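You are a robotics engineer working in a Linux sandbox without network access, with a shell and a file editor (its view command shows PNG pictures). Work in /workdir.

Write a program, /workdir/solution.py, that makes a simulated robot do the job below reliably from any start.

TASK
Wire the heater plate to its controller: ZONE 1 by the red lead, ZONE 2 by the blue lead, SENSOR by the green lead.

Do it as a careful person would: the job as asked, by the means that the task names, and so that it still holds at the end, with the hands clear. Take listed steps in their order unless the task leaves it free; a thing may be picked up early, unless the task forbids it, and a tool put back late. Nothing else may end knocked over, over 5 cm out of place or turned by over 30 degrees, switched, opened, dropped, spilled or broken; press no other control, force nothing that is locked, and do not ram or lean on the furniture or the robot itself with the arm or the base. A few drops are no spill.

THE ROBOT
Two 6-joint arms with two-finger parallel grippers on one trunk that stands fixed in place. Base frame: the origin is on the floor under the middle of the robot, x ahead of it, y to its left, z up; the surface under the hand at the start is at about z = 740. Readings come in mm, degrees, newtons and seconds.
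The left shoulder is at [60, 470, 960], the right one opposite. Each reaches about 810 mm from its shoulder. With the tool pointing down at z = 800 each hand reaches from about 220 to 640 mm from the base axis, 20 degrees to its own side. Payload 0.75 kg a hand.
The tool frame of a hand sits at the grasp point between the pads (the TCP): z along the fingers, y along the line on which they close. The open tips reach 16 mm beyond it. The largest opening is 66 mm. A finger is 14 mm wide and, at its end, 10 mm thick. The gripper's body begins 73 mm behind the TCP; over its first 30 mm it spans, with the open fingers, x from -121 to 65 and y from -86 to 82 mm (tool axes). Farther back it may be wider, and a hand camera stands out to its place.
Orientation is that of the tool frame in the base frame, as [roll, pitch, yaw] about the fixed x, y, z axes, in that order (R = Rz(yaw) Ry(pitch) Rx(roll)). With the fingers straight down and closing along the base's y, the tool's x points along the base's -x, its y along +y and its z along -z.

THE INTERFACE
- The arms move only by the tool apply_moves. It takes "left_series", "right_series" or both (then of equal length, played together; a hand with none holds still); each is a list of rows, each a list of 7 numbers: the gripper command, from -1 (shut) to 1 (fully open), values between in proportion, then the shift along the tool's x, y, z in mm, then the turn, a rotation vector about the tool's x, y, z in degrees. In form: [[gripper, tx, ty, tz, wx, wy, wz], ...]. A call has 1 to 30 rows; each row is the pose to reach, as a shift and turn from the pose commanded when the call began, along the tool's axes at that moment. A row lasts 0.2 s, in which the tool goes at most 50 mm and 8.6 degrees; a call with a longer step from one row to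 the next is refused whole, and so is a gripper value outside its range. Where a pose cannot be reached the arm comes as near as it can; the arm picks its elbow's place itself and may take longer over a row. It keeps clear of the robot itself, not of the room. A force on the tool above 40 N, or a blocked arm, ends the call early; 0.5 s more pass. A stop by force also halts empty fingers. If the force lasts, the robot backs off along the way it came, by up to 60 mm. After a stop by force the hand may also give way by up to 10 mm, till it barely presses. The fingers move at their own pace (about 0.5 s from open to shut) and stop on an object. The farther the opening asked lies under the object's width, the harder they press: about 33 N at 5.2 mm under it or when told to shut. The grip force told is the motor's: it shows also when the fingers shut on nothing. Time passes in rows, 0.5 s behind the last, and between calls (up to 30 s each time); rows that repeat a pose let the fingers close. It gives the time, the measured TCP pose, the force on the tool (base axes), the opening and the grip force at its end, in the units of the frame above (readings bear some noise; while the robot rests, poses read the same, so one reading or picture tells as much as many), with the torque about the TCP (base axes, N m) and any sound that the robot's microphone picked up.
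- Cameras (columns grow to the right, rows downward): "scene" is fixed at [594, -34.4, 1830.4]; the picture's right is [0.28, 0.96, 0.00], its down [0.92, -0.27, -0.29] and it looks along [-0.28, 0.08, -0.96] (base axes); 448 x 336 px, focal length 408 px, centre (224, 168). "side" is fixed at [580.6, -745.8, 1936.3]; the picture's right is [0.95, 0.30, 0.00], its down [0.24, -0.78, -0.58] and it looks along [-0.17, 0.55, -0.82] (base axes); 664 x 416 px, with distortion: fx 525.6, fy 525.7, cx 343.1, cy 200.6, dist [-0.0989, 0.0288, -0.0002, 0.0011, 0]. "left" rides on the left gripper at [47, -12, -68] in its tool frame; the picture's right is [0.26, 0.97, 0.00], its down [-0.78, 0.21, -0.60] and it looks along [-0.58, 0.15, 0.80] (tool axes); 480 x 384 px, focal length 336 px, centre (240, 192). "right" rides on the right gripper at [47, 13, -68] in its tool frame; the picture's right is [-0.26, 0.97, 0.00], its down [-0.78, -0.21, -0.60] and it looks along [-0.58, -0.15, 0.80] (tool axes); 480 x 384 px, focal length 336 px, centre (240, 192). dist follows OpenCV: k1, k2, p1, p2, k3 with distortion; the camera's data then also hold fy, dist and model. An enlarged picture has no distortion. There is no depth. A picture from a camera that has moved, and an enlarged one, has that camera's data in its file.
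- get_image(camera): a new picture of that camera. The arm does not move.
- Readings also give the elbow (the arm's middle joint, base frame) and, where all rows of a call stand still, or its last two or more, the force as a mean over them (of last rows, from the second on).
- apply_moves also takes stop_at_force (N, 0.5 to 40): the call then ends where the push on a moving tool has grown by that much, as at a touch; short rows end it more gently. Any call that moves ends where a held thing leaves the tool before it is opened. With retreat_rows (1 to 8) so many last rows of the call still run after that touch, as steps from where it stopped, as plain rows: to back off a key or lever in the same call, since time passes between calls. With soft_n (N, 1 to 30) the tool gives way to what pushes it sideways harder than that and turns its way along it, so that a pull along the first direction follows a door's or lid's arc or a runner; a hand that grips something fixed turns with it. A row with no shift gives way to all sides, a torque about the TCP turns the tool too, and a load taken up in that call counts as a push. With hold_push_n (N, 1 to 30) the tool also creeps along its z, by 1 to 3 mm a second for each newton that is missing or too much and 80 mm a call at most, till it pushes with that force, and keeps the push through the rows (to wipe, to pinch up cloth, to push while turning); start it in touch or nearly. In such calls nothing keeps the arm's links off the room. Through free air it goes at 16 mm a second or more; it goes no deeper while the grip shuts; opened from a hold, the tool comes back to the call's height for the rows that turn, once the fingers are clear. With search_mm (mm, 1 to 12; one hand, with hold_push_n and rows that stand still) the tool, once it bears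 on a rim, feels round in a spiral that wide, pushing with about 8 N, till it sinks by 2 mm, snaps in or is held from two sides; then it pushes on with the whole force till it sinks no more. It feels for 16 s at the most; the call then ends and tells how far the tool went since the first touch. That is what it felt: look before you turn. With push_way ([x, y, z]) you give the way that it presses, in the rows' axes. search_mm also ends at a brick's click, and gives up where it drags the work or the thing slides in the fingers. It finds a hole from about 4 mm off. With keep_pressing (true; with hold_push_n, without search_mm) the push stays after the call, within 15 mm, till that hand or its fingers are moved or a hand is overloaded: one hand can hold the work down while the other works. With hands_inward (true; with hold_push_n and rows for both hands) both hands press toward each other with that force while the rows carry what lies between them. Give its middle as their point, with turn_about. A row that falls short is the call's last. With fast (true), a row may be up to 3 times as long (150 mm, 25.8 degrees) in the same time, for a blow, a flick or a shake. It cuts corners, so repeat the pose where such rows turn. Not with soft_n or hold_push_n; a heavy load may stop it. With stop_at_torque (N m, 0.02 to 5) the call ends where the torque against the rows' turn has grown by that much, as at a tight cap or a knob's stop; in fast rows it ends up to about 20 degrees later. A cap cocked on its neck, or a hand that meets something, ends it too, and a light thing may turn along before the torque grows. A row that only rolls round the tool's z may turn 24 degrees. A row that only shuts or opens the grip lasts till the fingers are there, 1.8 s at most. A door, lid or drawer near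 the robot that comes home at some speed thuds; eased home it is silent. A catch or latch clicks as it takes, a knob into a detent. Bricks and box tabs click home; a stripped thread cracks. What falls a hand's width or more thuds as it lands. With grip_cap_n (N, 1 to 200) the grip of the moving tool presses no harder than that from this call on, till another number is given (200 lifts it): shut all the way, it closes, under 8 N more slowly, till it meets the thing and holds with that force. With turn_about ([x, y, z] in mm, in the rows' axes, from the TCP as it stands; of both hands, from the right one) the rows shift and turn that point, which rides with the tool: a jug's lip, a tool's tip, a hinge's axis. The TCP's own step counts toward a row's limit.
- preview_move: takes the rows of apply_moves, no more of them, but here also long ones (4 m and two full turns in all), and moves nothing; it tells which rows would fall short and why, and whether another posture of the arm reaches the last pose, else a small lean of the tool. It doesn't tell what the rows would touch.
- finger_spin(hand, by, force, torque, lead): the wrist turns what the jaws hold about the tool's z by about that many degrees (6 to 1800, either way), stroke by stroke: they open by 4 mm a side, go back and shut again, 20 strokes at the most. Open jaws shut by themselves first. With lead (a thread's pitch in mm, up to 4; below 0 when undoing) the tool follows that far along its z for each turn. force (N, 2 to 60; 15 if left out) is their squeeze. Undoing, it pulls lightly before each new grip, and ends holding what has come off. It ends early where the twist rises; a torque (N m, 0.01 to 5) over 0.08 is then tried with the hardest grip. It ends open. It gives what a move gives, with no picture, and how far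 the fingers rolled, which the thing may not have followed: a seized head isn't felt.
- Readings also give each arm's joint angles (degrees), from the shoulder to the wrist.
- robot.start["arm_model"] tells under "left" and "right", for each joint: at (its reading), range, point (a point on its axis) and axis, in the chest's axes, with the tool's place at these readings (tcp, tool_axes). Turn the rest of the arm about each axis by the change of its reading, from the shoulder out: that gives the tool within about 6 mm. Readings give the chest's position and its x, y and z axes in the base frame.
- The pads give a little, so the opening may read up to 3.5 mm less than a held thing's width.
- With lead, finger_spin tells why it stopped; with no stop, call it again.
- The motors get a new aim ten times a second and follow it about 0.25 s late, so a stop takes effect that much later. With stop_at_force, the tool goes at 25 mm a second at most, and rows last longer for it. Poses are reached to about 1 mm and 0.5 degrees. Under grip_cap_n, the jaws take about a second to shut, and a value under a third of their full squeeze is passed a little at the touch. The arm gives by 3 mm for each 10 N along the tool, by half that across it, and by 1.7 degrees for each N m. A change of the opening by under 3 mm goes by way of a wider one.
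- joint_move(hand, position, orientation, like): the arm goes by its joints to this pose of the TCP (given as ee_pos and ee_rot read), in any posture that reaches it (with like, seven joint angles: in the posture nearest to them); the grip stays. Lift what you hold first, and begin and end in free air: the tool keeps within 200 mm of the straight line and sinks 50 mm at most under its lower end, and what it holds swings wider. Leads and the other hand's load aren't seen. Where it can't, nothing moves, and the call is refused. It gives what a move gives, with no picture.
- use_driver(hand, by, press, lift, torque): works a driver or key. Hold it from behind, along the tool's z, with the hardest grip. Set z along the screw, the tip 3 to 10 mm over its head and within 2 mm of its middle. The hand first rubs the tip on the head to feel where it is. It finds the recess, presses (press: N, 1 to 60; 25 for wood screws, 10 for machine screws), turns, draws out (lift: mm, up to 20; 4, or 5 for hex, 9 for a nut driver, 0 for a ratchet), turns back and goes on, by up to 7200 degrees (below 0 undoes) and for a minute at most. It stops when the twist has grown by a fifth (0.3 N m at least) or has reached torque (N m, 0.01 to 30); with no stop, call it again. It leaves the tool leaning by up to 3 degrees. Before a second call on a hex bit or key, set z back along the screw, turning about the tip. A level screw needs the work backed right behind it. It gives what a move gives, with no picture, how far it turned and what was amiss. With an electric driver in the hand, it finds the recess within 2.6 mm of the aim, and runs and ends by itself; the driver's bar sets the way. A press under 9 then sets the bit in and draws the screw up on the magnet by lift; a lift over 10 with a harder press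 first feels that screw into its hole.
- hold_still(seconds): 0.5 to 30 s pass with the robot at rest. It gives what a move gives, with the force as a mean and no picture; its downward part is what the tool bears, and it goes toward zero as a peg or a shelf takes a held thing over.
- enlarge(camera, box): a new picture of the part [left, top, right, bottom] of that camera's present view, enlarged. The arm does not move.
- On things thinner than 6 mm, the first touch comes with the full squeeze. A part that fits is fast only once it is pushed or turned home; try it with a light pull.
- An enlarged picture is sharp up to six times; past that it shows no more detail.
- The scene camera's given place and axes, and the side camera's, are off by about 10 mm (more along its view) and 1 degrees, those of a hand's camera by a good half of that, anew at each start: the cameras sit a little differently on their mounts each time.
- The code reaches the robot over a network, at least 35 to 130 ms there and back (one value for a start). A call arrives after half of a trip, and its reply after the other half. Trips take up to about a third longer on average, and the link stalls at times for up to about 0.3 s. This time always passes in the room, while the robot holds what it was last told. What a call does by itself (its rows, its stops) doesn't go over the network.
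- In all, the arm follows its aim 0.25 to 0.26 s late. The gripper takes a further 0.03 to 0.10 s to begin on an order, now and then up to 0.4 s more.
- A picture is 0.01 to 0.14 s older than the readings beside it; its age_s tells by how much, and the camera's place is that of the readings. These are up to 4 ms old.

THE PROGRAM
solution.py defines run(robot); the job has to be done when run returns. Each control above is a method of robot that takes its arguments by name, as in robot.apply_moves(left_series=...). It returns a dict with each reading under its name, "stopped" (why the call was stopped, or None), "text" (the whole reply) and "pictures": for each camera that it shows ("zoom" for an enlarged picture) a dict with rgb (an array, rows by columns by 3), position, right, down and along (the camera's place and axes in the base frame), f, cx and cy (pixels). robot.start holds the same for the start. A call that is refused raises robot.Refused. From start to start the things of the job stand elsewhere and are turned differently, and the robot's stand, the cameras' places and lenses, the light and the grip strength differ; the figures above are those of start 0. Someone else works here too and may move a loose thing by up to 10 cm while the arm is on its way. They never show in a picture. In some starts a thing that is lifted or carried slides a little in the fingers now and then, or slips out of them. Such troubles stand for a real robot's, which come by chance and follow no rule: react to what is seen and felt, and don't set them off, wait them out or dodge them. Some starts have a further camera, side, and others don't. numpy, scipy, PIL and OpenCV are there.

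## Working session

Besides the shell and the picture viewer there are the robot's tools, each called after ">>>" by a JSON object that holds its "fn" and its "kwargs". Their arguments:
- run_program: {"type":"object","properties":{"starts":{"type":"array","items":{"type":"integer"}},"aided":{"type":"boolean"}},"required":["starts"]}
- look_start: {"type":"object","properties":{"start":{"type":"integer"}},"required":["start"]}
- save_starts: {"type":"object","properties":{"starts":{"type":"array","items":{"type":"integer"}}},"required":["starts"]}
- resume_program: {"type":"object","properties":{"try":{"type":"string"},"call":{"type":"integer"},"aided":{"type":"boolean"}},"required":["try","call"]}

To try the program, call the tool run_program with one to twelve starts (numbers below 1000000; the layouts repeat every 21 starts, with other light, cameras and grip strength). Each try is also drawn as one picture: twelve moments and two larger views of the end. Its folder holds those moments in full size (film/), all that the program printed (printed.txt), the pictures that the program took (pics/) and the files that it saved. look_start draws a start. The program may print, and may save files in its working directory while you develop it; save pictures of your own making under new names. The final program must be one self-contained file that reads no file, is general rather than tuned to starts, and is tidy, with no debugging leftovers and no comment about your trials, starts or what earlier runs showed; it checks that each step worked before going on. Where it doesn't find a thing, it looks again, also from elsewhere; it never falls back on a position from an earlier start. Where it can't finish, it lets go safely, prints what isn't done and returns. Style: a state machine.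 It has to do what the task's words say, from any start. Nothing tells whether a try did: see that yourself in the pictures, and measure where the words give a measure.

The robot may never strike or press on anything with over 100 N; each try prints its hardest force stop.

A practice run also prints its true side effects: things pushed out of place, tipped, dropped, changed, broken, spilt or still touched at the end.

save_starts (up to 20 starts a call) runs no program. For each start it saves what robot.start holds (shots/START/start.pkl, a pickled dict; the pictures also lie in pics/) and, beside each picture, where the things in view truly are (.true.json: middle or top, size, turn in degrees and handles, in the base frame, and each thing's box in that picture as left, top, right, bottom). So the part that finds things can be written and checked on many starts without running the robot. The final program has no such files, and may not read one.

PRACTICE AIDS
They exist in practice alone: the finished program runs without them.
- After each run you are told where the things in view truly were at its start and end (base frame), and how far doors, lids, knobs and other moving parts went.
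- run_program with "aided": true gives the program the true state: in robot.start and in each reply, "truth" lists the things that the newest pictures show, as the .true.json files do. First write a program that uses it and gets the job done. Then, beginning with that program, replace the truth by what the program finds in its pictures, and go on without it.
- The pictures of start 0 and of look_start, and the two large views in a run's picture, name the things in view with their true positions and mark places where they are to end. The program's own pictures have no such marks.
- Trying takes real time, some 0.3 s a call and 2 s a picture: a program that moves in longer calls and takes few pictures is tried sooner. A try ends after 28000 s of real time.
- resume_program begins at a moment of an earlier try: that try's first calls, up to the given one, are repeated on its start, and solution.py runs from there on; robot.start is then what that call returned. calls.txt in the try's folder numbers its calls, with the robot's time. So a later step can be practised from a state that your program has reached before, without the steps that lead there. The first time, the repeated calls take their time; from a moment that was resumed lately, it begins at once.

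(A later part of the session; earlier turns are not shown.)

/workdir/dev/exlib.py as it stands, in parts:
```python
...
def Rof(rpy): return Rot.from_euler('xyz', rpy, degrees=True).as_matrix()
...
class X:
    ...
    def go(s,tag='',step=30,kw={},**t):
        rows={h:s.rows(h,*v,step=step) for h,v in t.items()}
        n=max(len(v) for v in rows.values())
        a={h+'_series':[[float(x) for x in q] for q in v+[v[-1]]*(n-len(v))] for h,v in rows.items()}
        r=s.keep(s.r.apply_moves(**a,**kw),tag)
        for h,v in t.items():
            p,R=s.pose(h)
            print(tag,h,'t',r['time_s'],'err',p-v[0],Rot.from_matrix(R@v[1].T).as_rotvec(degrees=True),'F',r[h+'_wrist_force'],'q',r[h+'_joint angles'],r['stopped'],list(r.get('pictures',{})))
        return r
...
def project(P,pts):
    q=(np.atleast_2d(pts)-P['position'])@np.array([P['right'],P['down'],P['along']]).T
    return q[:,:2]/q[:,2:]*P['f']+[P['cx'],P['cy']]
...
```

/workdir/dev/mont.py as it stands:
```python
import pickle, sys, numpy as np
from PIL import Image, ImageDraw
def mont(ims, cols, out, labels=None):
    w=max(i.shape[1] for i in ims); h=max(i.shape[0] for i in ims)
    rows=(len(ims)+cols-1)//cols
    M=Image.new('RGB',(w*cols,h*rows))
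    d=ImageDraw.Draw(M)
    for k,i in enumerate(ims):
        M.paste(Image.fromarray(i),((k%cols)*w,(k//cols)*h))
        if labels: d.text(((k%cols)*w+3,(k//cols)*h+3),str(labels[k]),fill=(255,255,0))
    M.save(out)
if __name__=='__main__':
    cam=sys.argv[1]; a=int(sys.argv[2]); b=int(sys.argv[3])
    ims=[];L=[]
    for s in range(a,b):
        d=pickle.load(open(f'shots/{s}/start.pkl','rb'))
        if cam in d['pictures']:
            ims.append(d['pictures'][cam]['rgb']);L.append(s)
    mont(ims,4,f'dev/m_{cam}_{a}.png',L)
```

View /workdir/dev/v.png

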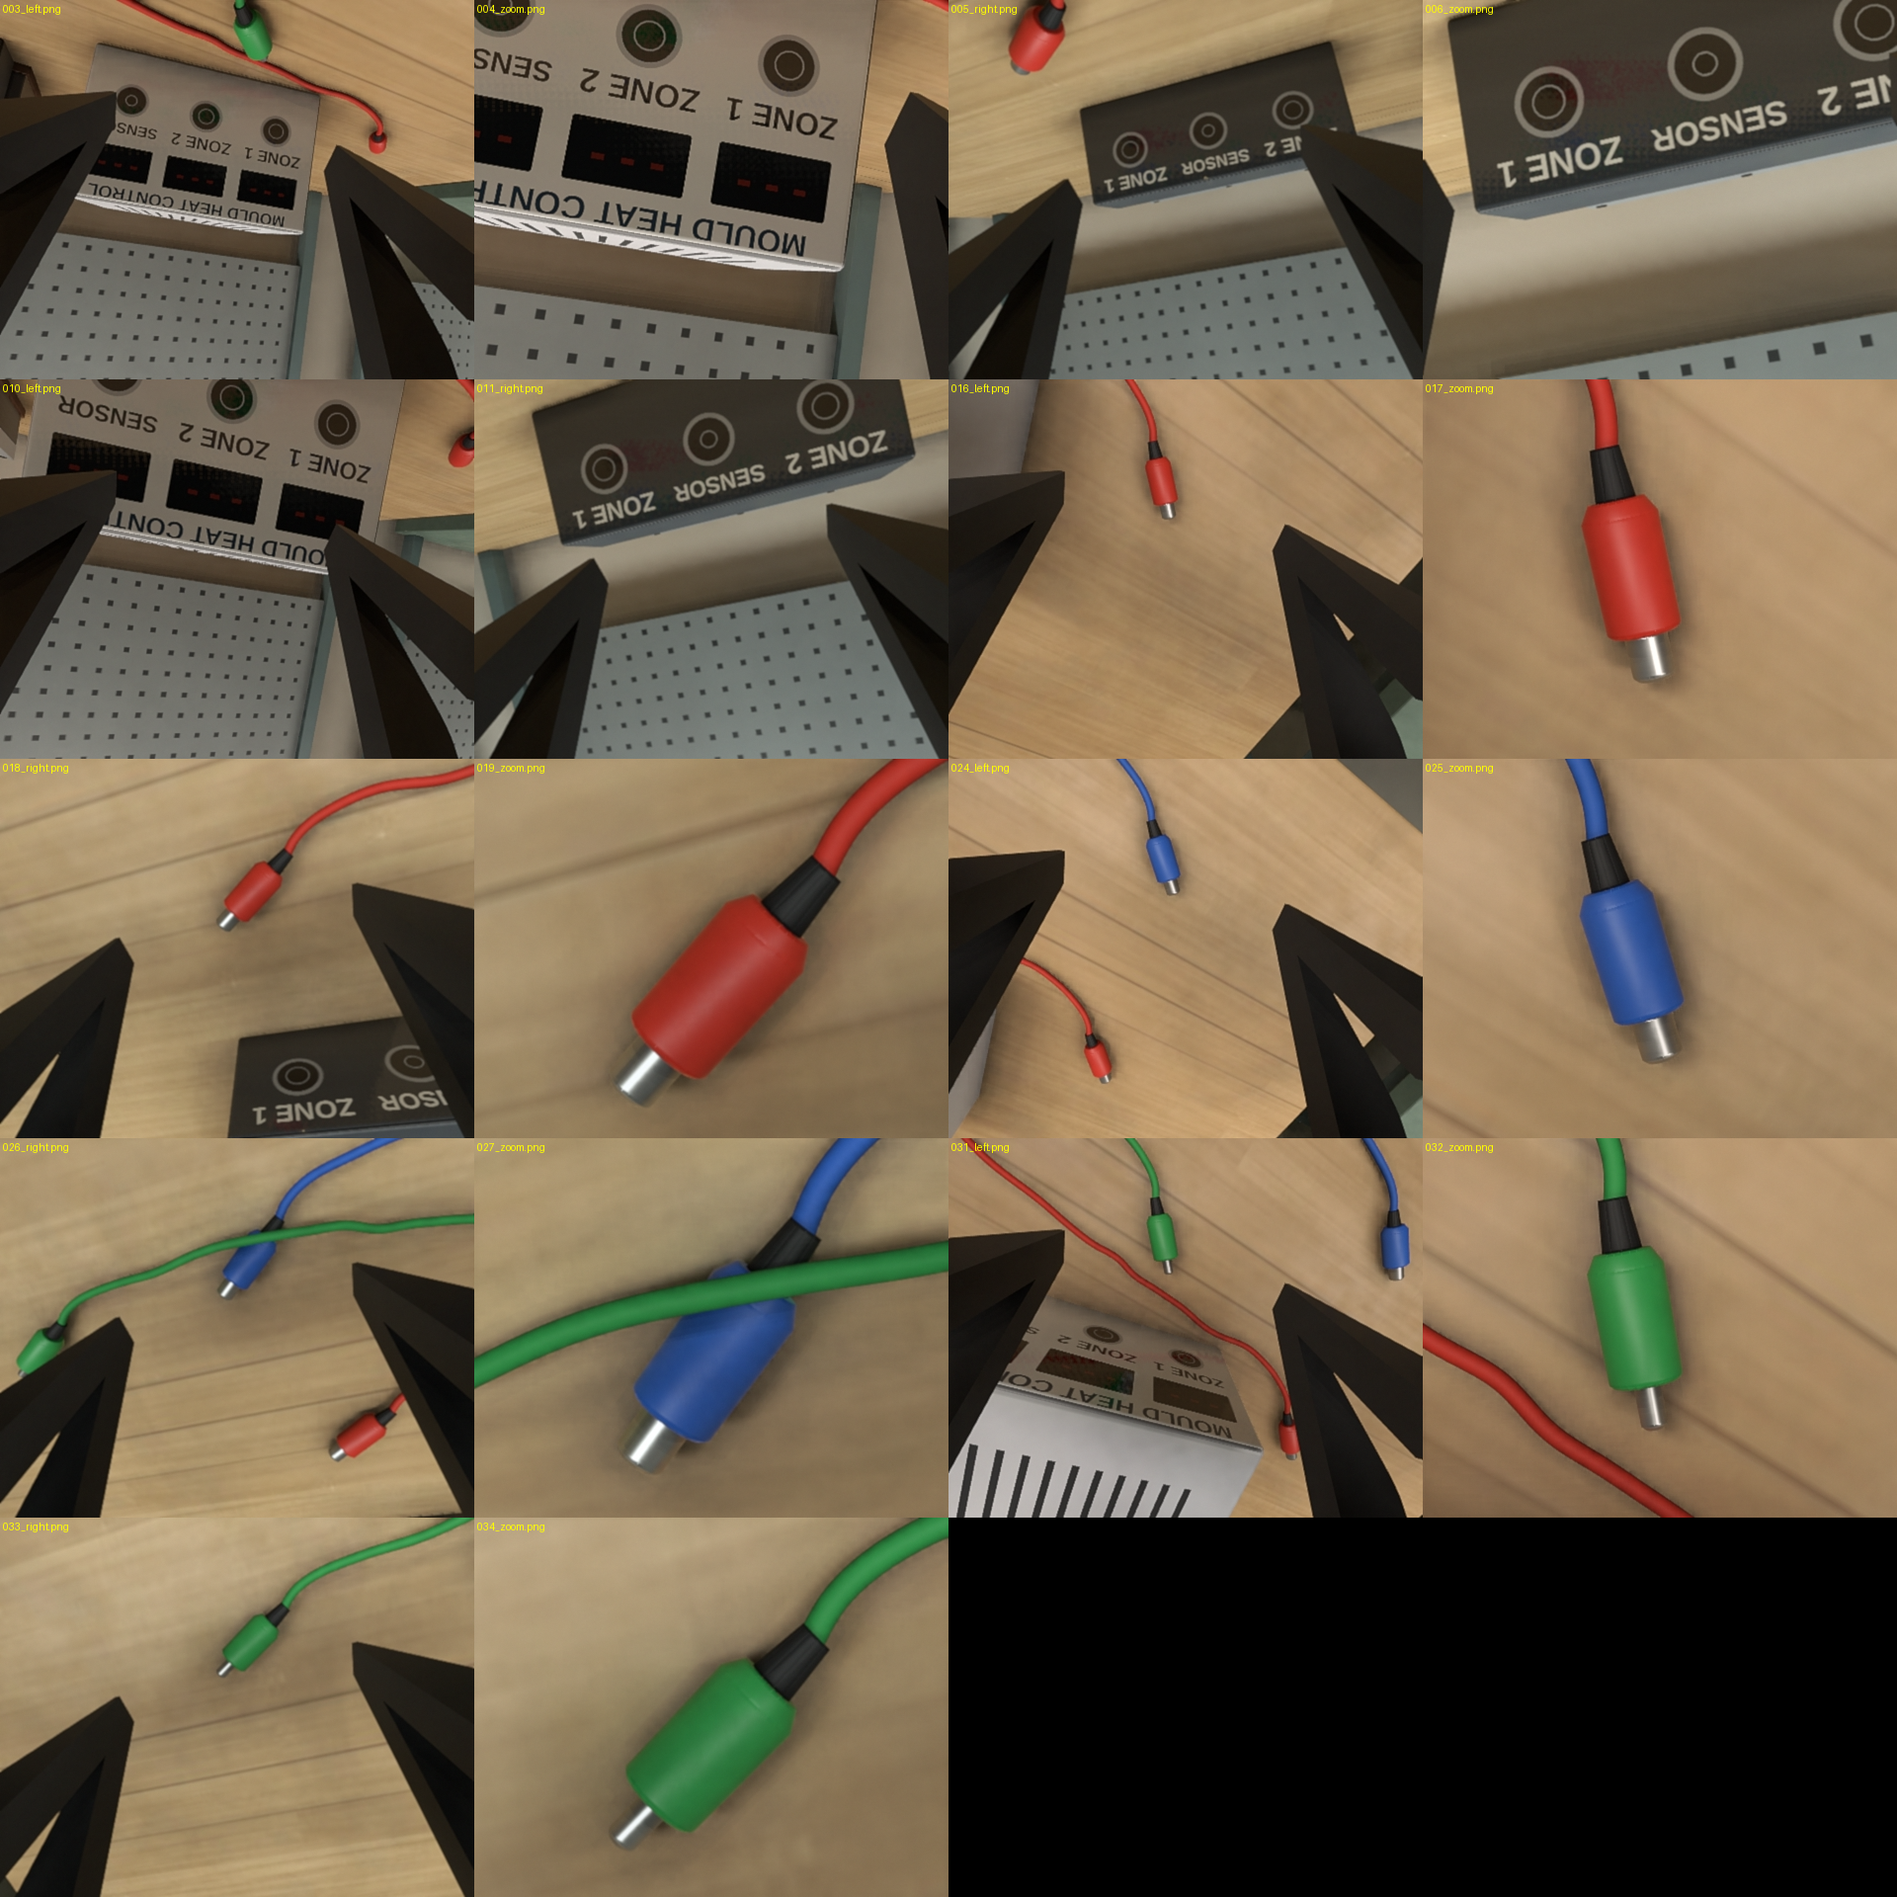

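```bash
cd /workdir; cat > dev/rect.py <<'EOF'
import cv2, numpy as np, json
from scipy.optimize import least_squares
from scipy.ndimage import map_coordinates, gaussian_filter
d='runs/004_start0/pics/'
def edge_line(g,a,b,t0=0.05,t1=0.95,w=3):
    a=np.array(a,float);b=np.array(b,float);u=(b-a)/np.linalg.norm(b-a);n=np.array([-u[1],u[0]])
    P=[]
    for t in np.linspace(t0,t1,60):
        s=np.arange(-w,w+.01,.1); q=a+(b-a)*t+s[:,None]*n
        v=np.stack([map_coordinates(g[...,c],[q[:,1],q[:,0]],order=3) for c in range(3)],1); dv=np.linalg.norm(np.gradient(v,axis=0),axis=1); P.append(q[np.argmax(dv)])
    l=cv2.fitLine(np.array(P,np.float32),cv2.DIST_HUBER,0.3,.01,.01).ravel()
    return np.cross([l[2],l[3],1],[l[2]+l[0],l[3]+l[1],1])
def inter(a,b): c=np.cross(a,b); return c[:2]/c[2]
K=np.array([[336.1,0,239.5],[0,336.1,191.5],[0,0,1]])
im=cv2.imread(d+'003_left.png').astype(float)
B=edge_line(im,(98,45),(324,98),.05,.4); B=edge_line(im,(98,45),(324,98)); L=edge_line(im,(324,98),(305,235)); T=edge_line(im,(305,234),(76,196),w=2); R=edge_line(im,(98,45),(76,150),0.05,.4)
c=np.array([inter(B,L),inter(B,R),inter(T,R),inter(T,L)]);print(c)
obj=np.array([[-100,0,0],[100,0,0],[100,130,0],[-100,130,0]],float)
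ok,rv,tv=cv2.solvePnP(obj,c,K,None,flags=cv2.SOLVEPNP_IPPE); rv,tv=cv2.solvePnPRefineLM(obj,c,K,None,rv,tv)
print(cv2.projectPoints(obj,rv,tv,K,None)[0][:,0]-c)
def rect(im,rv,tv,K,x0,x1,y0,y1,s=6):
    X,Y=np.meshgrid(np.arange(x0,x1,1/s),np.arange(y1,y0,-1/s))
    q=cv2.projectPoints(np.c_[X.ravel(),Y.ravel(),0*X.ravel()],rv,tv,K,None)[0].reshape(*X.shape,2).astype(np.float32)
    o=cv2.remap(im,q[...,0],q[...,1],cv2.INTER_CUBIC).clip(0,255).astype(np.uint8)
    for x in range(x0,x1,10): cv2.line(o,((x-x0)*s,0),((x-x0)*s,8),(0,255,255)); cv2.putText(o,str(x),((x-x0)*s,20),0,.35,(0,255,255))
    for y in range(y0,y1,10): cv2.line(o,(0,(y1-y)*s),(8,(y1-y)*s),(0,255,255)); cv2.putText(o,str(y),(10,(y1-y)*s),0,.35,(0,255,255))
    return o
o1=rect(im,rv,tv,K,-110,110,-10,140,4)
Rm=cv2.Rodrigues(rv)[0]; print('cam in face',-Rm.T@tv.ravel())
j=json.load(open(d+'004_zoom.json'));Kz=np.array([[j['f'],0,j['cx']-.5],[0,j['f'],j['cy']-.5],[0,0,1]])
o1z=rect(cv2.imread(d+'004_zoom.png').astype(float),rv,tv,Kz,-110,110,-10,140,4)
im=cv2.imread(d+'011_right.png').astype(float)
B=edge_line(im,(59,35),(170,2)); L=edge_line(im,(59,35),(88,166)); T=edge_line(im,(88,166),(446,73),w=2); R=edge_line(im,(446,73),(427,5))
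c=np.array([inter(B,L),inter(B,R),inter(T,R),inter(T,L)]);print(c)
def res(p):
    obj=np.array([[p[6],0,0],[-p[6],0,0],[-p[6],82,0],[p[6],82,0]],float)
    return (cv2.projectPoints(obj,p[:3],p[3:6],K,None)[0][:,0]-c).ravel()
obj=np.array([[95,0,0],[-95,0,0],[-95,82,0],[95,82,0]],float)
ok,rv,tv=cv2.solvePnP(obj,c,K,None,flags=cv2.SOLVEPNP_IPPE)
s=least_squares(res,np.r_[rv.ravel(),tv.ravel(),95]);print(s.x,s.fun)
o2=rect(im,s.x[:3],s.x[3:6],K,-110,110,-10,90,4)
Rm=cv2.Rodrigues(s.x[:3])[0]; print('cam in face',-Rm.T@s.x[3:6])
o=np.zeros((1000,1760,3),np.uint8);o[:600,:880]=o1;o[:600,880:]=o1z;o[600:,:880]=o2
cv2.imwrite('dev/v.png',o)
EOF
python3 dev/rect.py
```

```text
[[325.10955592  95.65452443]
 [ 96.82212463  41.83141503]
 [ 68.07080676 192.87260999]
 [305.93926492 233.2401523 ]]
[[-0.88567957 -1.92794171]
 [ 2.95665153 -0.77278724]
 [-1.26586627  2.1099651 ]
 [-0.88564544  0.30352864]]
cam in face [ 10.23493445 133.67905408 284.64110418]
[[ 56.75761666  32.32615911]
 [414.60927116 -71.1684461 ]
 [446.06917999  74.44274175]
 [ 88.18394656 167.05596725]]
[-3.57711801e-01 -3.04157445e+00 -4.22709233e-02 -7.23922629e+00
 -1.19629707e+02  1.92939030e+02  1.06069422e+02] [-0.82550723  0.47005973 -0.7545732  -0.0709854   0.90181587  0.66137011
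  0.67736199 -1.11813317]
cam in face [  4.86038212 114.50274531 196.0985485 ]
```

View /workdir/dev/v.png

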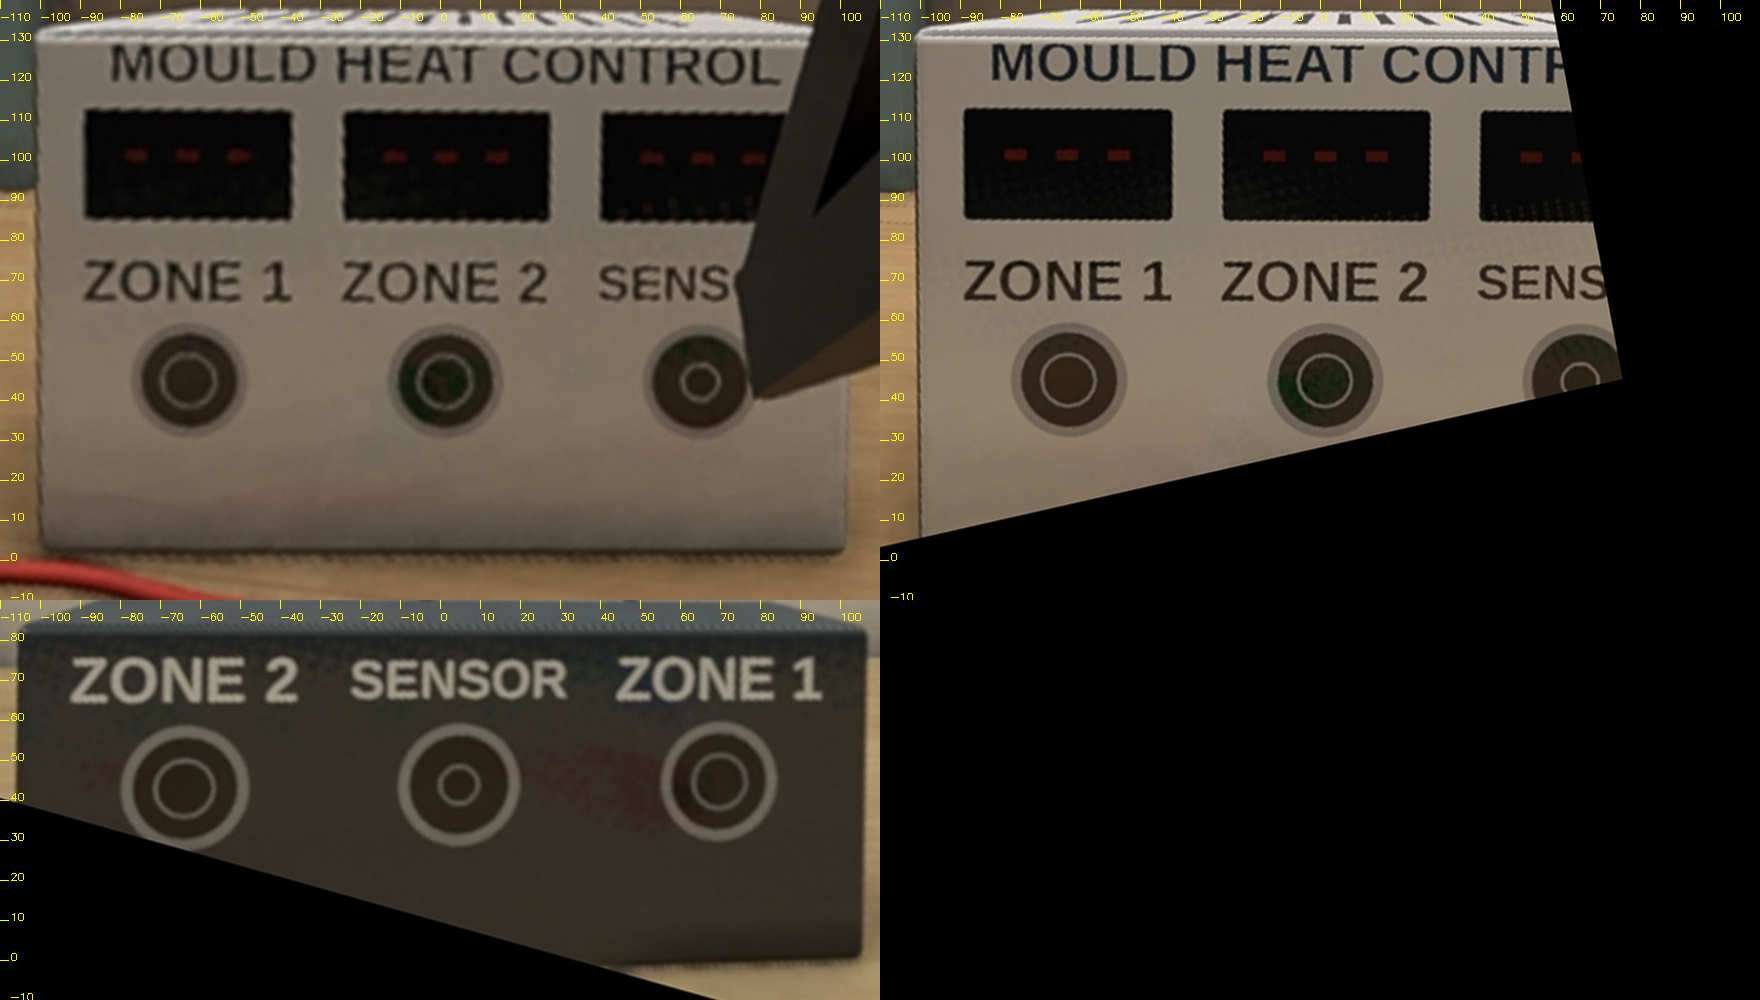

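```bash
cd /workdir; cat > dev/fing.py <<'EOF'
import cv2, numpy as np, pickle, sys
sys.path.insert(0,'dev')
from exlib import *
from scipy.optimize import least_squares
out=[]
for s in range(40):
    d=pickle.load(open(f'shots/{s}/start.pkl','rb'))
    for h in ('left','right'):
        P=d['pictures'][h]; R=Rof(d[h+'_ee_rot']); p=np.array(d[h+'_ee_pos'])
        out.append((s,h,R.T@(P['position']-p),R.T@np.array([P['right'],P['down'],P['along']]).T,d[h+'_grip_width']))
for h in ('left','right'):
    print(h,np.mean([o[2] for o in out if o[1]==h],0),np.std([o[2] for o in out if o[1]==h],0)); np.set_printoptions(precision=4); print(np.mean([o[3] for o in out if o[1]==h],0),np.std([o[3] for o in out if o[1]==h],0).max())
ims=[]
for s,h in ((3,'left'),(6,'right')):
    im=pickle.load(open(f'shots/{s}/start.pkl','rb'))['pictures'][h]['rgb']
    im=(255*(im/255.)**0.45).astype(np.uint8)
    im=cv2.resize(im,None,fx=2,fy=2,interpolation=cv2.INTER_CUBIC)
    for x in range(0,480,40): cv2.putText(im,str(x),(2*x,12),0,.4,(0,0,255)); cv2.line(im,(2*x,0),(2*x,20),(0,0,255))
    for y in range(0,384,40): cv2.putText(im,str(y),(0,2*y),0,.4,(0,0,255))
    ims.append(im)
cv2.imwrite('dev/v.png',np.hstack(ims)[...,::-1])
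EOF
python3 dev/fing.py
```

```text
left [ 47.35 -12.8  -67.88] [0.97 0.91 0.78]
[[ 0.2561 -0.7757 -0.5768]
 [ 0.9667  0.2055  0.1528]
 [ 0.     -0.5967  0.8025]] 0.0016101023749049792
right [ 47.701   12.5928 -68.2591] [0.8464 0.7101 0.9159]
[[-0.2559 -0.776  -0.5764]
 [ 0.9667 -0.2052 -0.1528]
 [ 0.0003 -0.5963  0.8027]] 0.0017520071535536846
```

View /workdir/dev/v.png

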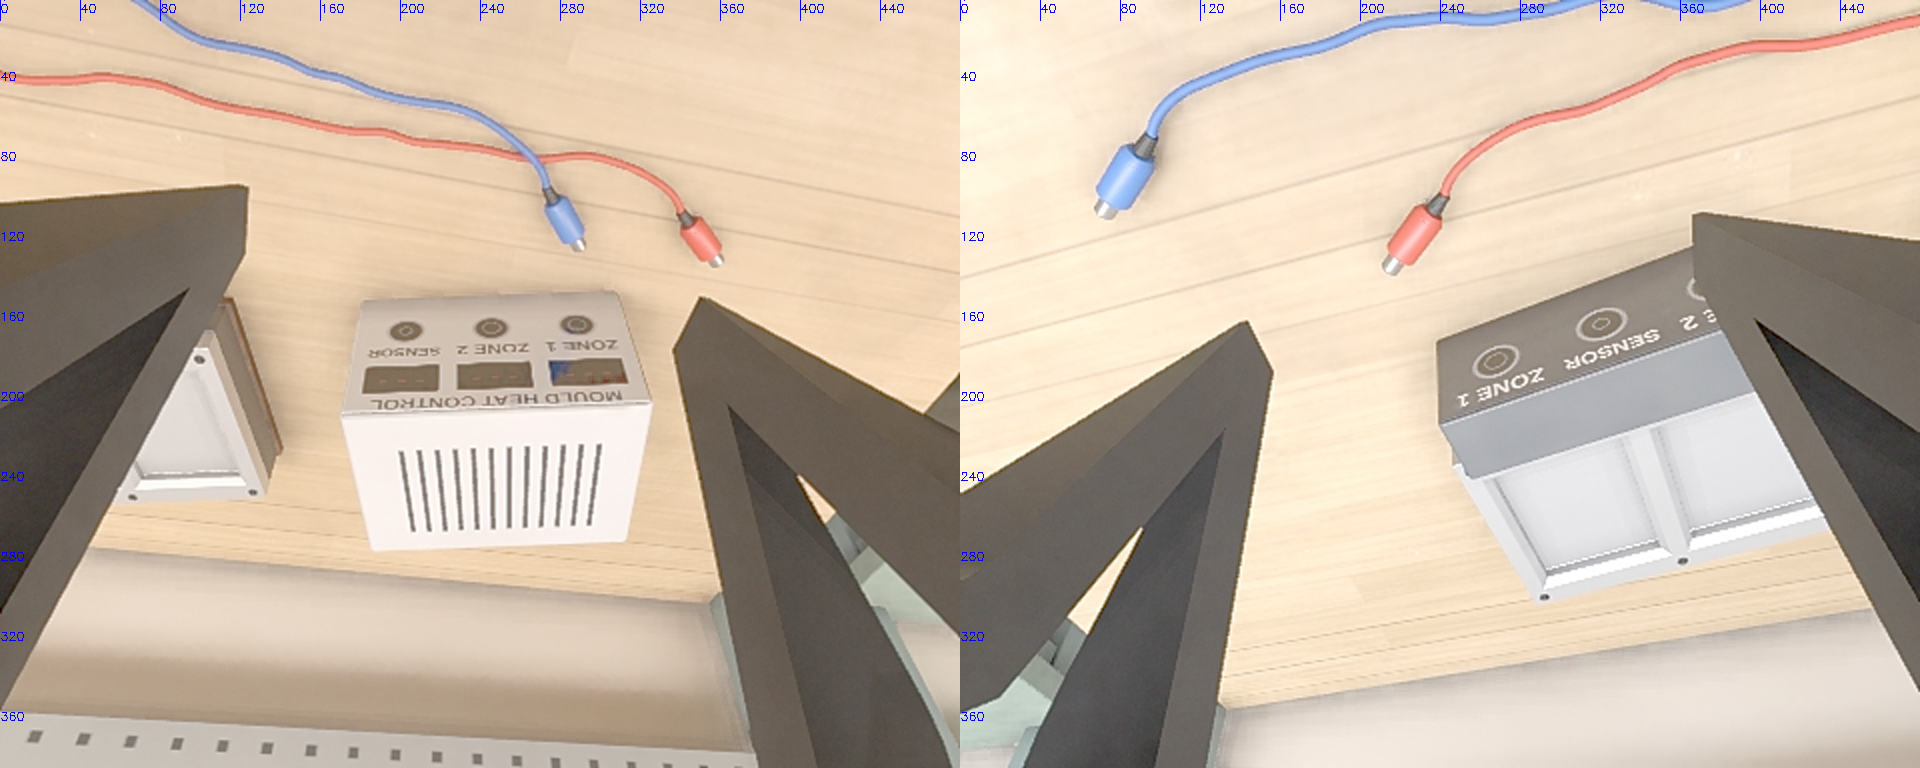

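```bash
cd /workdir; cat > dev/fing2.py <<'EOF'
import cv2, numpy as np, pickle, sys
sys.path.insert(0,'dev')
from exlib import *
from scipy.optimize import least_squares
from scipy.ndimage import map_coordinates
np.set_printoptions(precision=3)
C0={'left':np.array([47.5,-12.6,-68.]),'right':np.array([47.5,12.6,-68.])}
A0={'left':np.array([[0.256,-0.7758,-0.5766],[0.9667,0.2054,0.1528],[0,-0.5965,0.8026]]),'right':np.array([[-0.256,-0.7758,-0.5766],[0.9667,-0.2054,-0.1528],[0,-0.5965,0.8026]])}
def edge(g,a,b,t0,t1,w=3):
    u=(b-a)/np.linalg.norm(b-a);n=np.array([-u[1],u[0]]);P=[]
    for t in np.linspace(t0,t1,25):
        s=np.arange(-w,w+.01,.1); q=a+(b-a)*t+s[:,None]*n
        v=map_coordinates(g,[q[:,1],q[:,0]],order=1); dv=np.abs(np.gradient(v))**2
        if abs(v[0]-v[-1])>40: P.append(dv@q/dv.sum()+.5)
    return np.array(P)
data=[]
for s in range(40):
    d=pickle.load(open(f'shots/{s}/start.pkl','rb'))
    for h in ('left','right'):
        im=d['pictures'][h]['rgb']; g=im.astype(float).mean(2)
        gg=g if h=='left' else g[:,::-1]
        m=(gg<0.42*np.median(gg[:80])).astype(np.uint8)
        m=cv2.morphologyEx(m,cv2.MORPH_OPEN,np.ones((3,3)))
        n,lab=cv2.connectedComponents(m); E={}
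        for side,seed,exp in ((-1,(200,10),[(0,125),(120,108),(120,140),(0,370)]),(1,(370,420),[(479,235),(346,163),(333,190),(375,383)])):
            c=max(cv2.findContours((lab==lab[seed]).astype(np.uint8),cv2.RETR_EXTERNAL,cv2.CHAIN_APPROX_NONE)[0],key=len)
            p=cv2.approxPolyDP(c,2.5,True)[:,0].astype(float)
            if side==1: p=p[::-1]
            p=p[::-1]
            best=None
            for i in range(len(p)):
                a,b=p[i],p[(i+1)%len(p)]
                e=np.linalg.norm(b-a-np.subtract(exp[2],exp[1]))+.1*np.linalg.norm(a-exp[1])
                if e<10 and (best is None or e<best[0]): best=(e,i)
            if best is None: continue
            i=best[1]; q=[p[(i+k)%len(p)] for k in (-1,0,1,2)]
            L0=np.linalg.norm(q[0]-q[1]);L2=np.linalg.norm(q[3]-q[2])
            if min(L0,L2)<50: continue
            ee=[edge(gg,q[1],q[0],8/L0,min(.9,100/L0)),edge(gg,q[1],q[2],.2,.8),edge(gg,q[2],q[3],8/L2,min(.9,150/L2))]
            if min(map(len,ee))>10: E[side]=ee
        if len(E)==2: data.append((s,h,E))
print(len(data))
def model(g,side):
    y=33.;A=np.array([g[0],y,g[1]]);B=np.array([g[2],y,g[1]]);A2=A+[0,g[3],0]
    L=[(A2,A2+[g[4],g[5],-30]),(A,B),(B,B+[g[6],g[7],-30])]
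    return [np.array(l)*[1,side,1] for l in L]
def res(x,show=False):
    g=x[:8];r=[]
    for k,(s,h,E) in enumerate(data):
        v=x[8+6*k:14+6*k]; A=Rot.from_rotvec(v[3:],degrees=True).as_matrix()@A0['left']; C=C0['left']+v[:3]
        for side,ee in E.items():
            for l,P in zip(model(g,side),ee):
                q=(l-C)@A; q=q[:,:2]/q[:,2:]*336.1+[240,192]; u=q[1]-q[0]; n=np.array([-u[1],u[0]])/np.linalg.norm(u)
                r.append(((P-q[0])@n)[::4]/.5)
        r.append(v/[3,3,3,.4,.4,.4])
    return np.concatenate(r)
x0=np.r_[[7,16,-3,1,3,8,-3,0],np.zeros(6*len(data))]
s=least_squares(res,x0,loss='soft_l1',max_nfev=12)
print(s.x[:8],np.sqrt(np.mean(s.fun**2))*.5);V=s.x[8:].reshape(-1,6);print(V.mean(0),V.std(0),abs(V).max(0))
for k in range(6): print(data[k][:2],V[k])
EOF
time python3 dev/fing2.py
```

```text
38
[ 6.55  17.494 -4.305  2.245  6.88  10.9   -6.022  1.192] 7.551618833975522
[ 0.046  0.031 -0.039  0.165  0.046 -0.059] [1.398 0.907 0.785 1.134 1.291 0.673] [2.646 2.255 1.59  2.749 2.899 1.61 ]
(0, 'left') [-0.311  0.952 -0.782 -1.299 -0.811 -0.442]
(1, 'right') [-2.314  0.664  0.923 -0.408 -1.294 -0.043]
(2, 'left') [ 2.231 -0.184 -0.709  0.295  1.712 -0.884]
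(4, 'right') [0.396 0.003 0.514 0.302 0.71  0.146]
(5, 'left') [-1.684  0.688 -1.19  -1.007 -2.899 -0.165]
(5, 'right') [ 1.344 -0.34  -0.299  0.442  1.031 -0.103]
real	0m22.280s
user	0m23.537s
sys	0m0.293s
```

```bash
cd /workdir; cat >> dev/fing2.py <<'EOF'
def per(x):
    g=x[:8];o=[]
    for k,(s,h,E) in enumerate(data):
        v=x[8+6*k:14+6*k]; A=Rot.from_rotvec(v[3:],degrees=True).as_matrix()@A0['left']; C=C0['left']+v[:3]; r=[]
        for side,ee in E.items():
            for l,P in zip(model(g,side),ee):
                q=(l-C)@A; q=q[:,:2]/q[:,2:]*336.1+[240,192]; u=q[1]-q[0]; n=np.array([-u[1],u[0]])/np.linalg.norm(u)
                r.append(np.sqrt(np.mean(((P-q[0])@n)**2)))
        o.append(r)
    return np.array(o)
o=per(s.x); print(np.median(o,0))
data=[d for d,r in zip(data,o) if r.max()<3]; print(len(data))
s=least_squares(res,np.r_[s.x[:8],np.zeros(6*len(data))],max_nfev=30)
o=per(s.x); print(np.median(o,0),o.max(0))
print(s.x[:8]);V=s.x[8:].reshape(-1,6);print(V.mean(0),V.std(0),abs(V).max(0))
EOF
time python3 dev/fing2.py | tail -6
```

```text
(5, 'right') [ 1.344 -0.34  -0.299  0.442  1.031 -0.103]
[0.785 1.929 1.283 0.555 3.154 3.034]
16
[0.138 0.164 0.125 0.111 0.113 0.139] [0.24  0.247 0.164 0.157 0.173 0.201]
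[  6.548  17.185  -3.08    2.416   6.303  12.375 -10.248   2.675]
[-0.    -1.748  0.     0.081 -0.008 -0.016] [2.212 2.51  2.225 0.326 0.322 0.229] [4.103 7.197 5.448 0.77  0.67  0.488]
real	0m30.523s
user	0m32.097s
sys	0m0.284s
```

```bash
cd /workdir; cat > dev/geo.py <<'EOF'
import itertools

import cv2
import numpy as np
from scipy.ndimage import gaussian_filter1d, map_coordinates
from scipy.spatial.transform import Rotation

TABLE_Z = 740.0
UP = np.array([0.0, 0.0, 1.0])


def unit(v):
    return v / np.maximum(np.linalg.norm(v, axis=-1, keepdims=True), 1e-9)


def turn(rotvec):
    return Rotation.from_rotvec(rotvec, degrees=True).as_matrix()


def turn_of(matrix):
    return Rotation.from_matrix(matrix).as_rotvec(degrees=True)


class Pose:
    """A rigid transform: rotation R and place p."""

    def __init__(self, R=None, p=(0, 0, 0)):
        self.R = np.eye(3) if R is None else np.array(R, float)
        self.p = np.array(p, float)

    def __matmul__(self, other):
        return Pose(self.R @ other.R, self(other.p))

    def __call__(self, points):
        return np.asarray(points, float) @ self.R.T + self.p

    def inv(self):
        return Pose(self.R.T, -self.R.T @ self.p)

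    def moved(self, shift=(0, 0, 0), rotvec=(0, 0, 0)):
        """Shifted, and turned about its own origin, in the outer frame's axes."""
        return Pose(turn(rotvec) @ self.R, self.p + shift)

    @property
    def yaw(self):
        return np.degrees(np.arctan2(self.R[1, 0], self.R[0, 0]))


def level(place, yaw):
    return Pose(turn([0, 0, yaw]), place)


class View:
    """A picture together with the pose of its camera."""

    def __init__(self, picture, pose):
        self.rgb = picture["rgb"].astype(np.float32)
        self.grey = self.rgb.mean(2)
        self.f = picture["f"]
        self.centre = np.array([picture["cx"], picture["cy"]]) - 0.5
        self.pose = pose
        self.hidden = np.zeros(self.grey.shape, bool)

    def project(self, points):
        q = (np.asarray(points, float) - self.pose.p) @ self.pose.R
        return q[..., :2] / np.maximum(q[..., 2:], 1.0) * self.f + self.centre

    def depth(self, points):
        return (np.asarray(points, float) - self.pose.p) @ self.pose.R[:, 2]

    def ray(self, pixels):
        q = (np.asarray(pixels, float) - self.centre) / self.f
        return np.concatenate([q, np.ones_like(q[..., :1])], -1) @ self.pose.R.T

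    def on_level(self, pixels, z):
        ray = self.ray(pixels)
        return self.pose.p + ray * (z - self.pose.p[2]) / np.minimum(ray[..., 2:], -1e-3)

    def sees(self, pixels, hidden=None):
        rows, cols = self.grey.shape
        x, y = np.moveaxis(np.round(pixels).astype(int), -1, 0)
        inside = (x >= 1) & (x < cols - 1) & (y >= 1) & (y < rows - 1)
        hidden = self.hidden if hidden is None else hidden
        return inside & ~hidden[y.clip(0, rows - 1), x.clip(0, cols - 1)]


def sample(image, pixels):
    return map_coordinates(image, [pixels[..., 1], pixels[..., 0]], order=1, mode="nearest")


def edge_offsets(image, pixels, normals, reach, polarity):
    """How far along each normal the best edge lies, and its step in value.

    A polarity of 1 asks for a rise along the normal, -1 for a fall, 0 for either.
    """
    steps = np.arange(-reach - 2, reach + 2.01, 0.5)
    profile = sample(image, pixels[:, None] + steps[:, None] * normals[:, None])
    slope = gaussian_filter1d(profile, 1.6, axis=1, order=1, mode="nearest") * 6
    polarity = np.broadcast_to(polarity, len(pixels))[:, None]
    slope = np.where(polarity == 0, np.abs(slope), slope * polarity)
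    peak = (slope[:, 1:-1] >= slope[:, :-2]) & (slope[:, 1:-1] > slope[:, 2:])
    liked = slope[:, 1:-1] * peak * np.exp(-0.5 * (steps[1:-1] / (reach + 1)) ** 2)
    liked[:, :3] = liked[:, -3:] = 0
    best = liked.argmax(1) + 1
    rows = np.arange(len(pixels))
    a, b, c = slope[rows, best - 1], slope[rows, best], slope[rows, best + 1]
    fine = np.clip(0.5 * (a - c) / np.minimum(a - 2 * b + c, -1e-6), -0.5, 0.5)
    return steps[best] + 0.5 * fine, np.where(liked.max(1) > 0, b, 0)


def fit_pose(pose, match, prior, spread, reaches):
    """Moves a model until its outline lies on the edges found by match(pose, reach).

    match yields (view, model points, image normals, edge pixels). spread gives the
    prior's uncertainty: mm along and degrees about the outer axes. Returns the pose,
    its covariance and the number of edge points that agree with it.
    """
    weight = np.diag(1.0 / np.square(spread))
    info, agreeing = weight, 0
    for reach in reaches:
        matches = [m for m in match(pose, reach) if len(m[1])]
        for scale in (reach, 0.5 * reach, max(0.25 * reach, 0.6), max(0.15 * reach, 0.5)):
            off = np.r_[prior.p - pose.p, turn_of(prior.R @ pose.R.T)]
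            info, pull, agreeing = weight.copy(), weight @ off, 0
            for view, points, normals, found in matches:
                world = pose(points)
                pixels = view.project(world)
                miss = ((found - pixels) * normals).sum(1)
                along = np.c_[view.f * normals, -((pixels - view.centre) * normals).sum(1)]
                push = (along / view.depth(world)[:, None]) @ view.pose.R.T
                jacobian = np.c_[push, np.radians(np.cross(world - pose.p, push))]
                trust = 1.0 / (1 + (miss / scale) ** 2) ** 2 / max(scale, 1.0) ** 2
                info += jacobian.T @ (jacobian * trust[:, None])
                pull += jacobian.T @ (miss * trust)
                agreeing += int((np.abs(miss) < 1.0).sum())
            step = np.linalg.solve(info, pull)
            pose = pose.moved(step[:3], step[3:])
    return pose, np.linalg.inv(info), agreeing


def line_points(a, b, count):
    a, b = np.array(a, float), np.array(b, float)
    share = (np.arange(count)[:, None] + 0.5) / count
    return a + (b - a) * share, np.tile(unit(b - a), (count, 1))


def image_normals(view, world, tangents, outward):
    """Pixels of outline points, and unit normals there on the side of outward."""
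    pixels = view.project(world)
    along = unit(view.project(world + 0.1 * tangents) - pixels)
    normals = np.c_[-along[:, 1], along[:, 0]]
    side = ((view.project(world + 0.1 * outward) - pixels) * normals).sum(1)
    return pixels, normals * np.where(side < 0, -1, 1)[:, None]


def fill_hull(mask, pixels):
    hull = cv2.convexHull(np.round(np.clip(pixels, -4000, 4000)).astype(np.int32))
    cv2.fillConvexPoly(mask, hull, 1)


def grown(mask, by):
    disc = cv2.getStructuringElement(cv2.MORPH_ELLIPSE, (2 * by + 1, 2 * by + 1))
    return cv2.dilate(mask.astype(np.uint8), disc) > 0
EOF
cat > dev/hand.py <<'EOF'


# A finger in the tool frame, with its pad at y = 0 and its back toward +y.
FINGER_EDGES = (
    ((4.8, 2.4, 16), (11.1, 14.8, -14), (1, 0.5, 0), 16),
    ((4.8, 0, 16), (-4.8, 0, 16), (0, -1, 1), 8),
    ((-4.8, 0, 16), (-15.05, 2.7, -14), (-1, -1, 0), 16),
)
FINGER_HULL = np.array([
    (4.8, 0, 16), (4.8, 2.4, 16), (-4.8, 0, 16), (-4.8, 2.4, 16),
    (15.3, 23.1, -34), (15.3, 4.5, -34), (-21.9, 4.5, -34), (-21.9, 23.1, -34)])


def on_finger(points, side, opening):
    return (np.asarray(points, float) + [0, opening / 2, 0]) * [1, side, 1]


def finger_mask(view, tool, opening, margin=4):
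    mask = np.zeros(view.grey.shape, np.uint8)
    for side in (-1, 1):
        fill_hull(mask, view.project(tool(on_finger(FINGER_HULL, side, opening))))
    return grown(mask, margin)


def calibrate_mount(pictures, mount, opening):
    """The camera's pose in the tool frame, from the outline of the open fingers."""
    parts = []
    for side in (-1, 1):
        for a, b, outward, count in FINGER_EDGES:
            points, tangents = line_points(on_finger(a, side, opening), on_finger(b, side, opening), count)
            parts.append((points, tangents, np.tile(np.multiply(outward, [1, side, 1]), (count, 1))))
    points, tangents, outward = (np.concatenate(x) for x in zip(*parts))
    view = View(pictures[0], Pose(mount.R))
    brightest = np.max([p["rgb"].mean(2) for p in pictures], 0).astype(np.float32)
    nominal = Pose(p=-mount.p)

    blurred = cv2.GaussianBlur(np.log(brightest + 20), (0, 0), 2)
    _, normals = image_normals(view, nominal(points), tangents, outward)
    span = np.arange(-9, 9.1, 1.0)
    shifts = np.array(list(itertools.product(span, span, span[::2])))
    pixels = view.project(nominal(points) + shifts[:, None])
    step = sample(blurred, pixels + 4 * normals) - sample(blurred, pixels - 4 * normals)
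    guess = nominal.moved(shifts[np.minimum(step, 0.8).sum(1).argmax()])

    def match(pose, reach):
        pixels, normals = image_normals(view, pose(points), tangents, outward)
        offsets, strength = edge_offsets(brightest, pixels, normals, reach, 1)
        good = view.sees(pixels) & (strength > 8)
        yield view, points[good], normals[good], (pixels + offsets[:, None] * normals)[good]

    pose, _, agreeing = fit_pose(guess, match, nominal, [10, 10, 10, 0.5, 0.5, 0.5], (8, 5, 3, 2))
    return pose.inv() @ view.pose, agreeing / len(points)
EOF
cat > dev/plug.py <<'EOF'


# A plug's frame lies in the front of its barrel, with x toward the pin. Outlines are (x, radius).
PLUG_RADIUS = 9.5
PIN_LENGTH = 10.0
BARREL = ((0, 8.8), (-0.8, 9.5), (-28, 9.5), (-32, 7.0))
BOOT = ((-32, 5.5), (-46, 4.0))
PIN = ((0, 5.0), (PIN_LENGTH, 5.0))
TINTS = {"red": (1, -1.35, 0), "blue": (0, -0.9, 1), "green": (-0.6, 1, -0.45)}


def rings(outline, count=48):
    angle = np.linspace(0, 2 * np.pi, count, endpoint=False)
    return np.concatenate([np.c_[np.full(count, x), r * np.cos(angle), r * np.sin(angle)] for x, r in outline])


def tint(view, colour):
    """How much of a lead's colour each pixel has."""
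    return np.maximum(view.rgb @ np.array(TINTS[colour], np.float32), 0)


def colour_mask(view, colour):
    return tint(view, colour) > 0.24 * view.rgb.max(2) + 4


def silhouette(view, pose, outline, count):
    """Model points spread evenly round a turned body's outline, and their image normals."""
    points = rings(outline)
    pixels = view.project(pose(points))
    order = cv2.convexHull(pixels.astype(np.float32), returnPoints=False)[:, 0]
    order = np.r_[order, order[0]]
    points, pixels = points[order], pixels[order]
    way = np.r_[0, np.cumsum(np.linalg.norm(np.diff(pixels, axis=0), axis=1))]
    at = (np.arange(count) + 0.5) / count * way[-1]
    piece = np.searchsorted(way, at) - 1
    share = ((at - way[piece]) / (way[piece + 1] - way[piece]))[:, None]
    along = unit(pixels[piece + 1] - pixels[piece])
    normals = np.c_[along[:, 1], -along[:, 0]]
    normals *= np.sign(((pixels[piece] - pixels.mean(0)) * normals).sum(1))[:, None]
    return points[piece] + (points[piece + 1] - points[piece]) * share, normals


def fit_plug(views, colour, guess, prior, spread, reaches=(10, 6, 3, 2)):
    """A plug's pose from its barrel's outline, with the share of that outline that agrees."""
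    count = 100
    tints = [tint(view, colour) for view in views]
    masks = [colour_mask(view, colour).astype(np.float32) for view in views]

    def match(pose, reach):
        for view, image, mask in zip(views, tints, masks):
            points, normals = silhouette(view, pose, BARREL, count)
            pixels = view.project(pose(points))
            covered = np.zeros(image.shape, np.uint8)
            from_behind = pose.inv()(view.pose.p)[0] < -16
            fill_hull(covered, view.project(pose(rings(BOOT if from_behind else PIN, 16))))
            offsets, strength = edge_offsets(image, pixels, normals, reach, -1)
            found = pixels + offsets[:, None] * normals
            good = view.sees(found, view.hidden | grown(covered, 2)) & (strength > 4)
            good &= (sample(mask, found - 2.5 * normals) > 0.5) & (sample(mask, found + 3.5 * normals) < 0.5)
            yield view, points[good], normals[good], found[good]

    pose, covariance, agreeing = fit_pose(guess, match, prior, spread, reaches)
    return pose, covariance, agreeing / (count * len(views))


def find_plugs(view, colour):
    """The plugs of one colour that lie in view, as (pose, covariance, quality)."""
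    mask = colour_mask(view, colour)
    gap = cv2.distanceTransform(np.pad(mask, 1).astype(np.uint8), cv2.DIST_L2, 5)[1:-1, 1:-1]
    grid = np.stack(np.meshgrid(np.arange(mask.shape[1]), np.arange(mask.shape[0])), -1)
    ground = view.on_level(grid, TABLE_Z + PLUG_RADIUS)
    scale = view.f / view.depth(ground)
    thick = np.where((gap > 2.5) & (scale > 0.4), gap / scale, 0)
    colourful = mask.astype(np.float32)
    found = []
    for _ in range(5):
        row, col = np.unravel_index(thick.argmax(), thick.shape)
        if thick[row, col] < 5.0:
            break
        middle, size = ground[row, col], scale[row, col]
        thick[np.linalg.norm(grid - [col, row], axis=-1) < 24 * size] = 0
        if view.hidden[row, col]:
            continue
        guess = best_plug_guess(view, colourful, middle)
        spread = [60, 60, 0.1 * view.depth(middle), 4, 4, 30]
        reaches = np.maximum(np.array([4, 3, 2, 1, 0]) * size, 2)
        pose, covariance, quality = fit_plug([view], colour, guess, guess, spread, reaches)
        if quality > 0.3:
            found.append((pose, covariance, quality))
    return found


def best_plug_guess(view, colourful, middle):
    """The level pose near a coloured blob that best explains barrel, boot and lead."""
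    barrel = np.array([(x, y, 0) for x in (-3, -9, -16, -23, -28) for y in (-6, 0, 6)], float)
    beside = np.array([(x, y, 0) for x in (-5, -14, -24) for y in (-15, 15)] + [(8, 0, 0), (16, 0, 0)], float)
    boot = np.array([(x, 0, 0) for x in (-39, -42, -44.5)], float)
    lead = np.array([(x, 0, -0.5) for x in (-50, -54)], float)
    poses = [level(middle, yaw) @ Pose(p=(16 + shift, 0, 0))
             for yaw in range(0, 360, 8) for shift in (-8, -4, 0, 4, 8)]

    def at(points):
        return view.project(np.array([pose(points) for pose in poses]))

    around = np.median(sample(view.grey, at(beside)))
    dark = np.clip(2 - 3 * view.rgb.max(2) / (around + 1), 0, 1) * ~view.hidden
    score = (2 * sample(colourful, at(barrel)).mean(1) - sample(colourful, at(beside)).mean(1)
             + sample(dark, at(boot)).mean(1) + 0.4 * sample(colourful, at(lead)).mean(1))
    return poses[score.argmax()]
EOF
cat > dev/tl.py <<'EOF'
# offline helpers
import pickle, sys, glob, json
sys.path.insert(0,'/workdir/dev')
for f in ('geo','hand','plug','face'):
    try: exec(compile(open(f'/workdir/dev/{f}.py').read(),f'/workdir/dev/{f}.py','exec'))
    except FileNotFoundError: pass
from mont import mont
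np.set_printoptions(precision=2, suppress=True, linewidth=200)
def campose(P):
    R=np.array([P['right'],P['down'],P['along']]).T
    return Pose(Rotation.from_matrix(R).as_matrix(),P['position'])
def toolpose(st,h): return Pose(Rotation.from_euler('xyz',st[h+'_ee_rot'],degrees=True).as_matrix(),st[h+'_ee_pos'])
def loadlog(n): return pickle.load(open(glob.glob(f'/workdir/runs/{n}*/log.pkl')[0],'rb'))
def dots(im,px,c,s=1):
    for p in px:
        if abs(p).max()<3000: cv2.circle(im,tuple(int(v) for v in np.round(((p+.5)*s-.5)*16)),12,c,-1,cv2.LINE_AA,4)
def draw_plug(im,v,pose,s=1):
    for o,c in ((BARREL,(255,255,0)),(BOOT,(0,255,255)),(PIN,(255,0,255))):
        dots(im,v.project(pose(silhouette(v,pose,o,50)[0])),c,s)
EOF
cat > dev/t1.py <<'EOF'
from tl import *
Q=[]
for s in range(40):
    d=pickle.load(open(f'/workdir/shots/{s}/start.pkl','rb'))
    for h in ('left','right'):
        P=d['pictures'][h]; m=toolpose(d,h).inv()@campose(P)
        m2,q=calibrate_mount([P],m,d[h+'_grip_width']); Q.append(np.r_[q,(m2.p-m.p)*[1,1 if h=='left' else -1,1],turn_of(m2.R@m.R.T)])
Q=np.array(Q);print(np.sort(Q[:,0])[:10],Q.mean(0),Q.std(0),abs(Q).max(0))
L=loadlog('004'); ims=[]
for tag,r in L:
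    if 'zoom' in r.get('pictures',{}) and tag in TINTS:
        P=r['pictures']['zoom']; v=View(P,campose(P)); im=P['rgb'].copy()
        for pose,cov,q in find_plugs(v,tag):
            print(tag,pose.p,pose(np.array([-18,0,0])),pose.yaw,pose.R[:,0],np.sqrt(np.diag(cov)),q); draw_plug(im,v,pose)
        ims.append(im)
mont(ims,3,'/workdir/dev/v.png')
EOF
cd dev; time python3 t1.py
```

```text
[0.4  0.59 0.84 0.88 0.89 0.9  0.9  0.9  0.9  0.9 ] [ 0.95 -2.61  0.12 -0.03  0.02 -0.   -0.03] [0.08 4.17 3.17 5.62 0.24 0.23 0.3 ] [ 1.   11.13  7.64 12.59  0.58  0.63  0.63]
red [545.59 395.02 740.21] [533.06 382.1  740.33] 45.87344158483765 [ 0.7   0.72 -0.01] [0.09 0.08 0.93 2.26 2.77 0.22] 0.88
red [ 491.21 -166.63  750.18] [ 480.85 -151.92  750.63] -54.82867269628352 [ 0.58 -0.82 -0.02] [0.1  0.08 0.53 2.02 2.64 0.24] 0.87
blue [357.98 353.73 738.47] [346.6  339.78 738.73] 50.80115459668683 [ 0.63  0.77 -0.01] [0.11 0.09 0.93 2.29 3.03 0.24] 0.88
blue [ 349.97 -212.25  748.52] [ 338.37 -198.5   748.96] -49.83011856436199 [ 0.64 -0.76 -0.02] [0.13 0.1  0.63 2.54 2.88 0.25] 0.76
green [449.02 191.47 738.34] [436.01 179.03 738.67] 43.712207031990374 [ 0.72  0.69 -0.02] [0.1  0.1  0.89 2.85 2.6  0.24] 0.88
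green [ 373.53 -368.7   749.93] [ 363.75 -353.6   750.46] -57.082319355041584 [ 0.54 -0.84 -0.03] [0.11 0.08 0.56 2.01 2.88 0.26] 0.87
real	0m18.450s
user	0m14.019s
sys	0m2.236s
```

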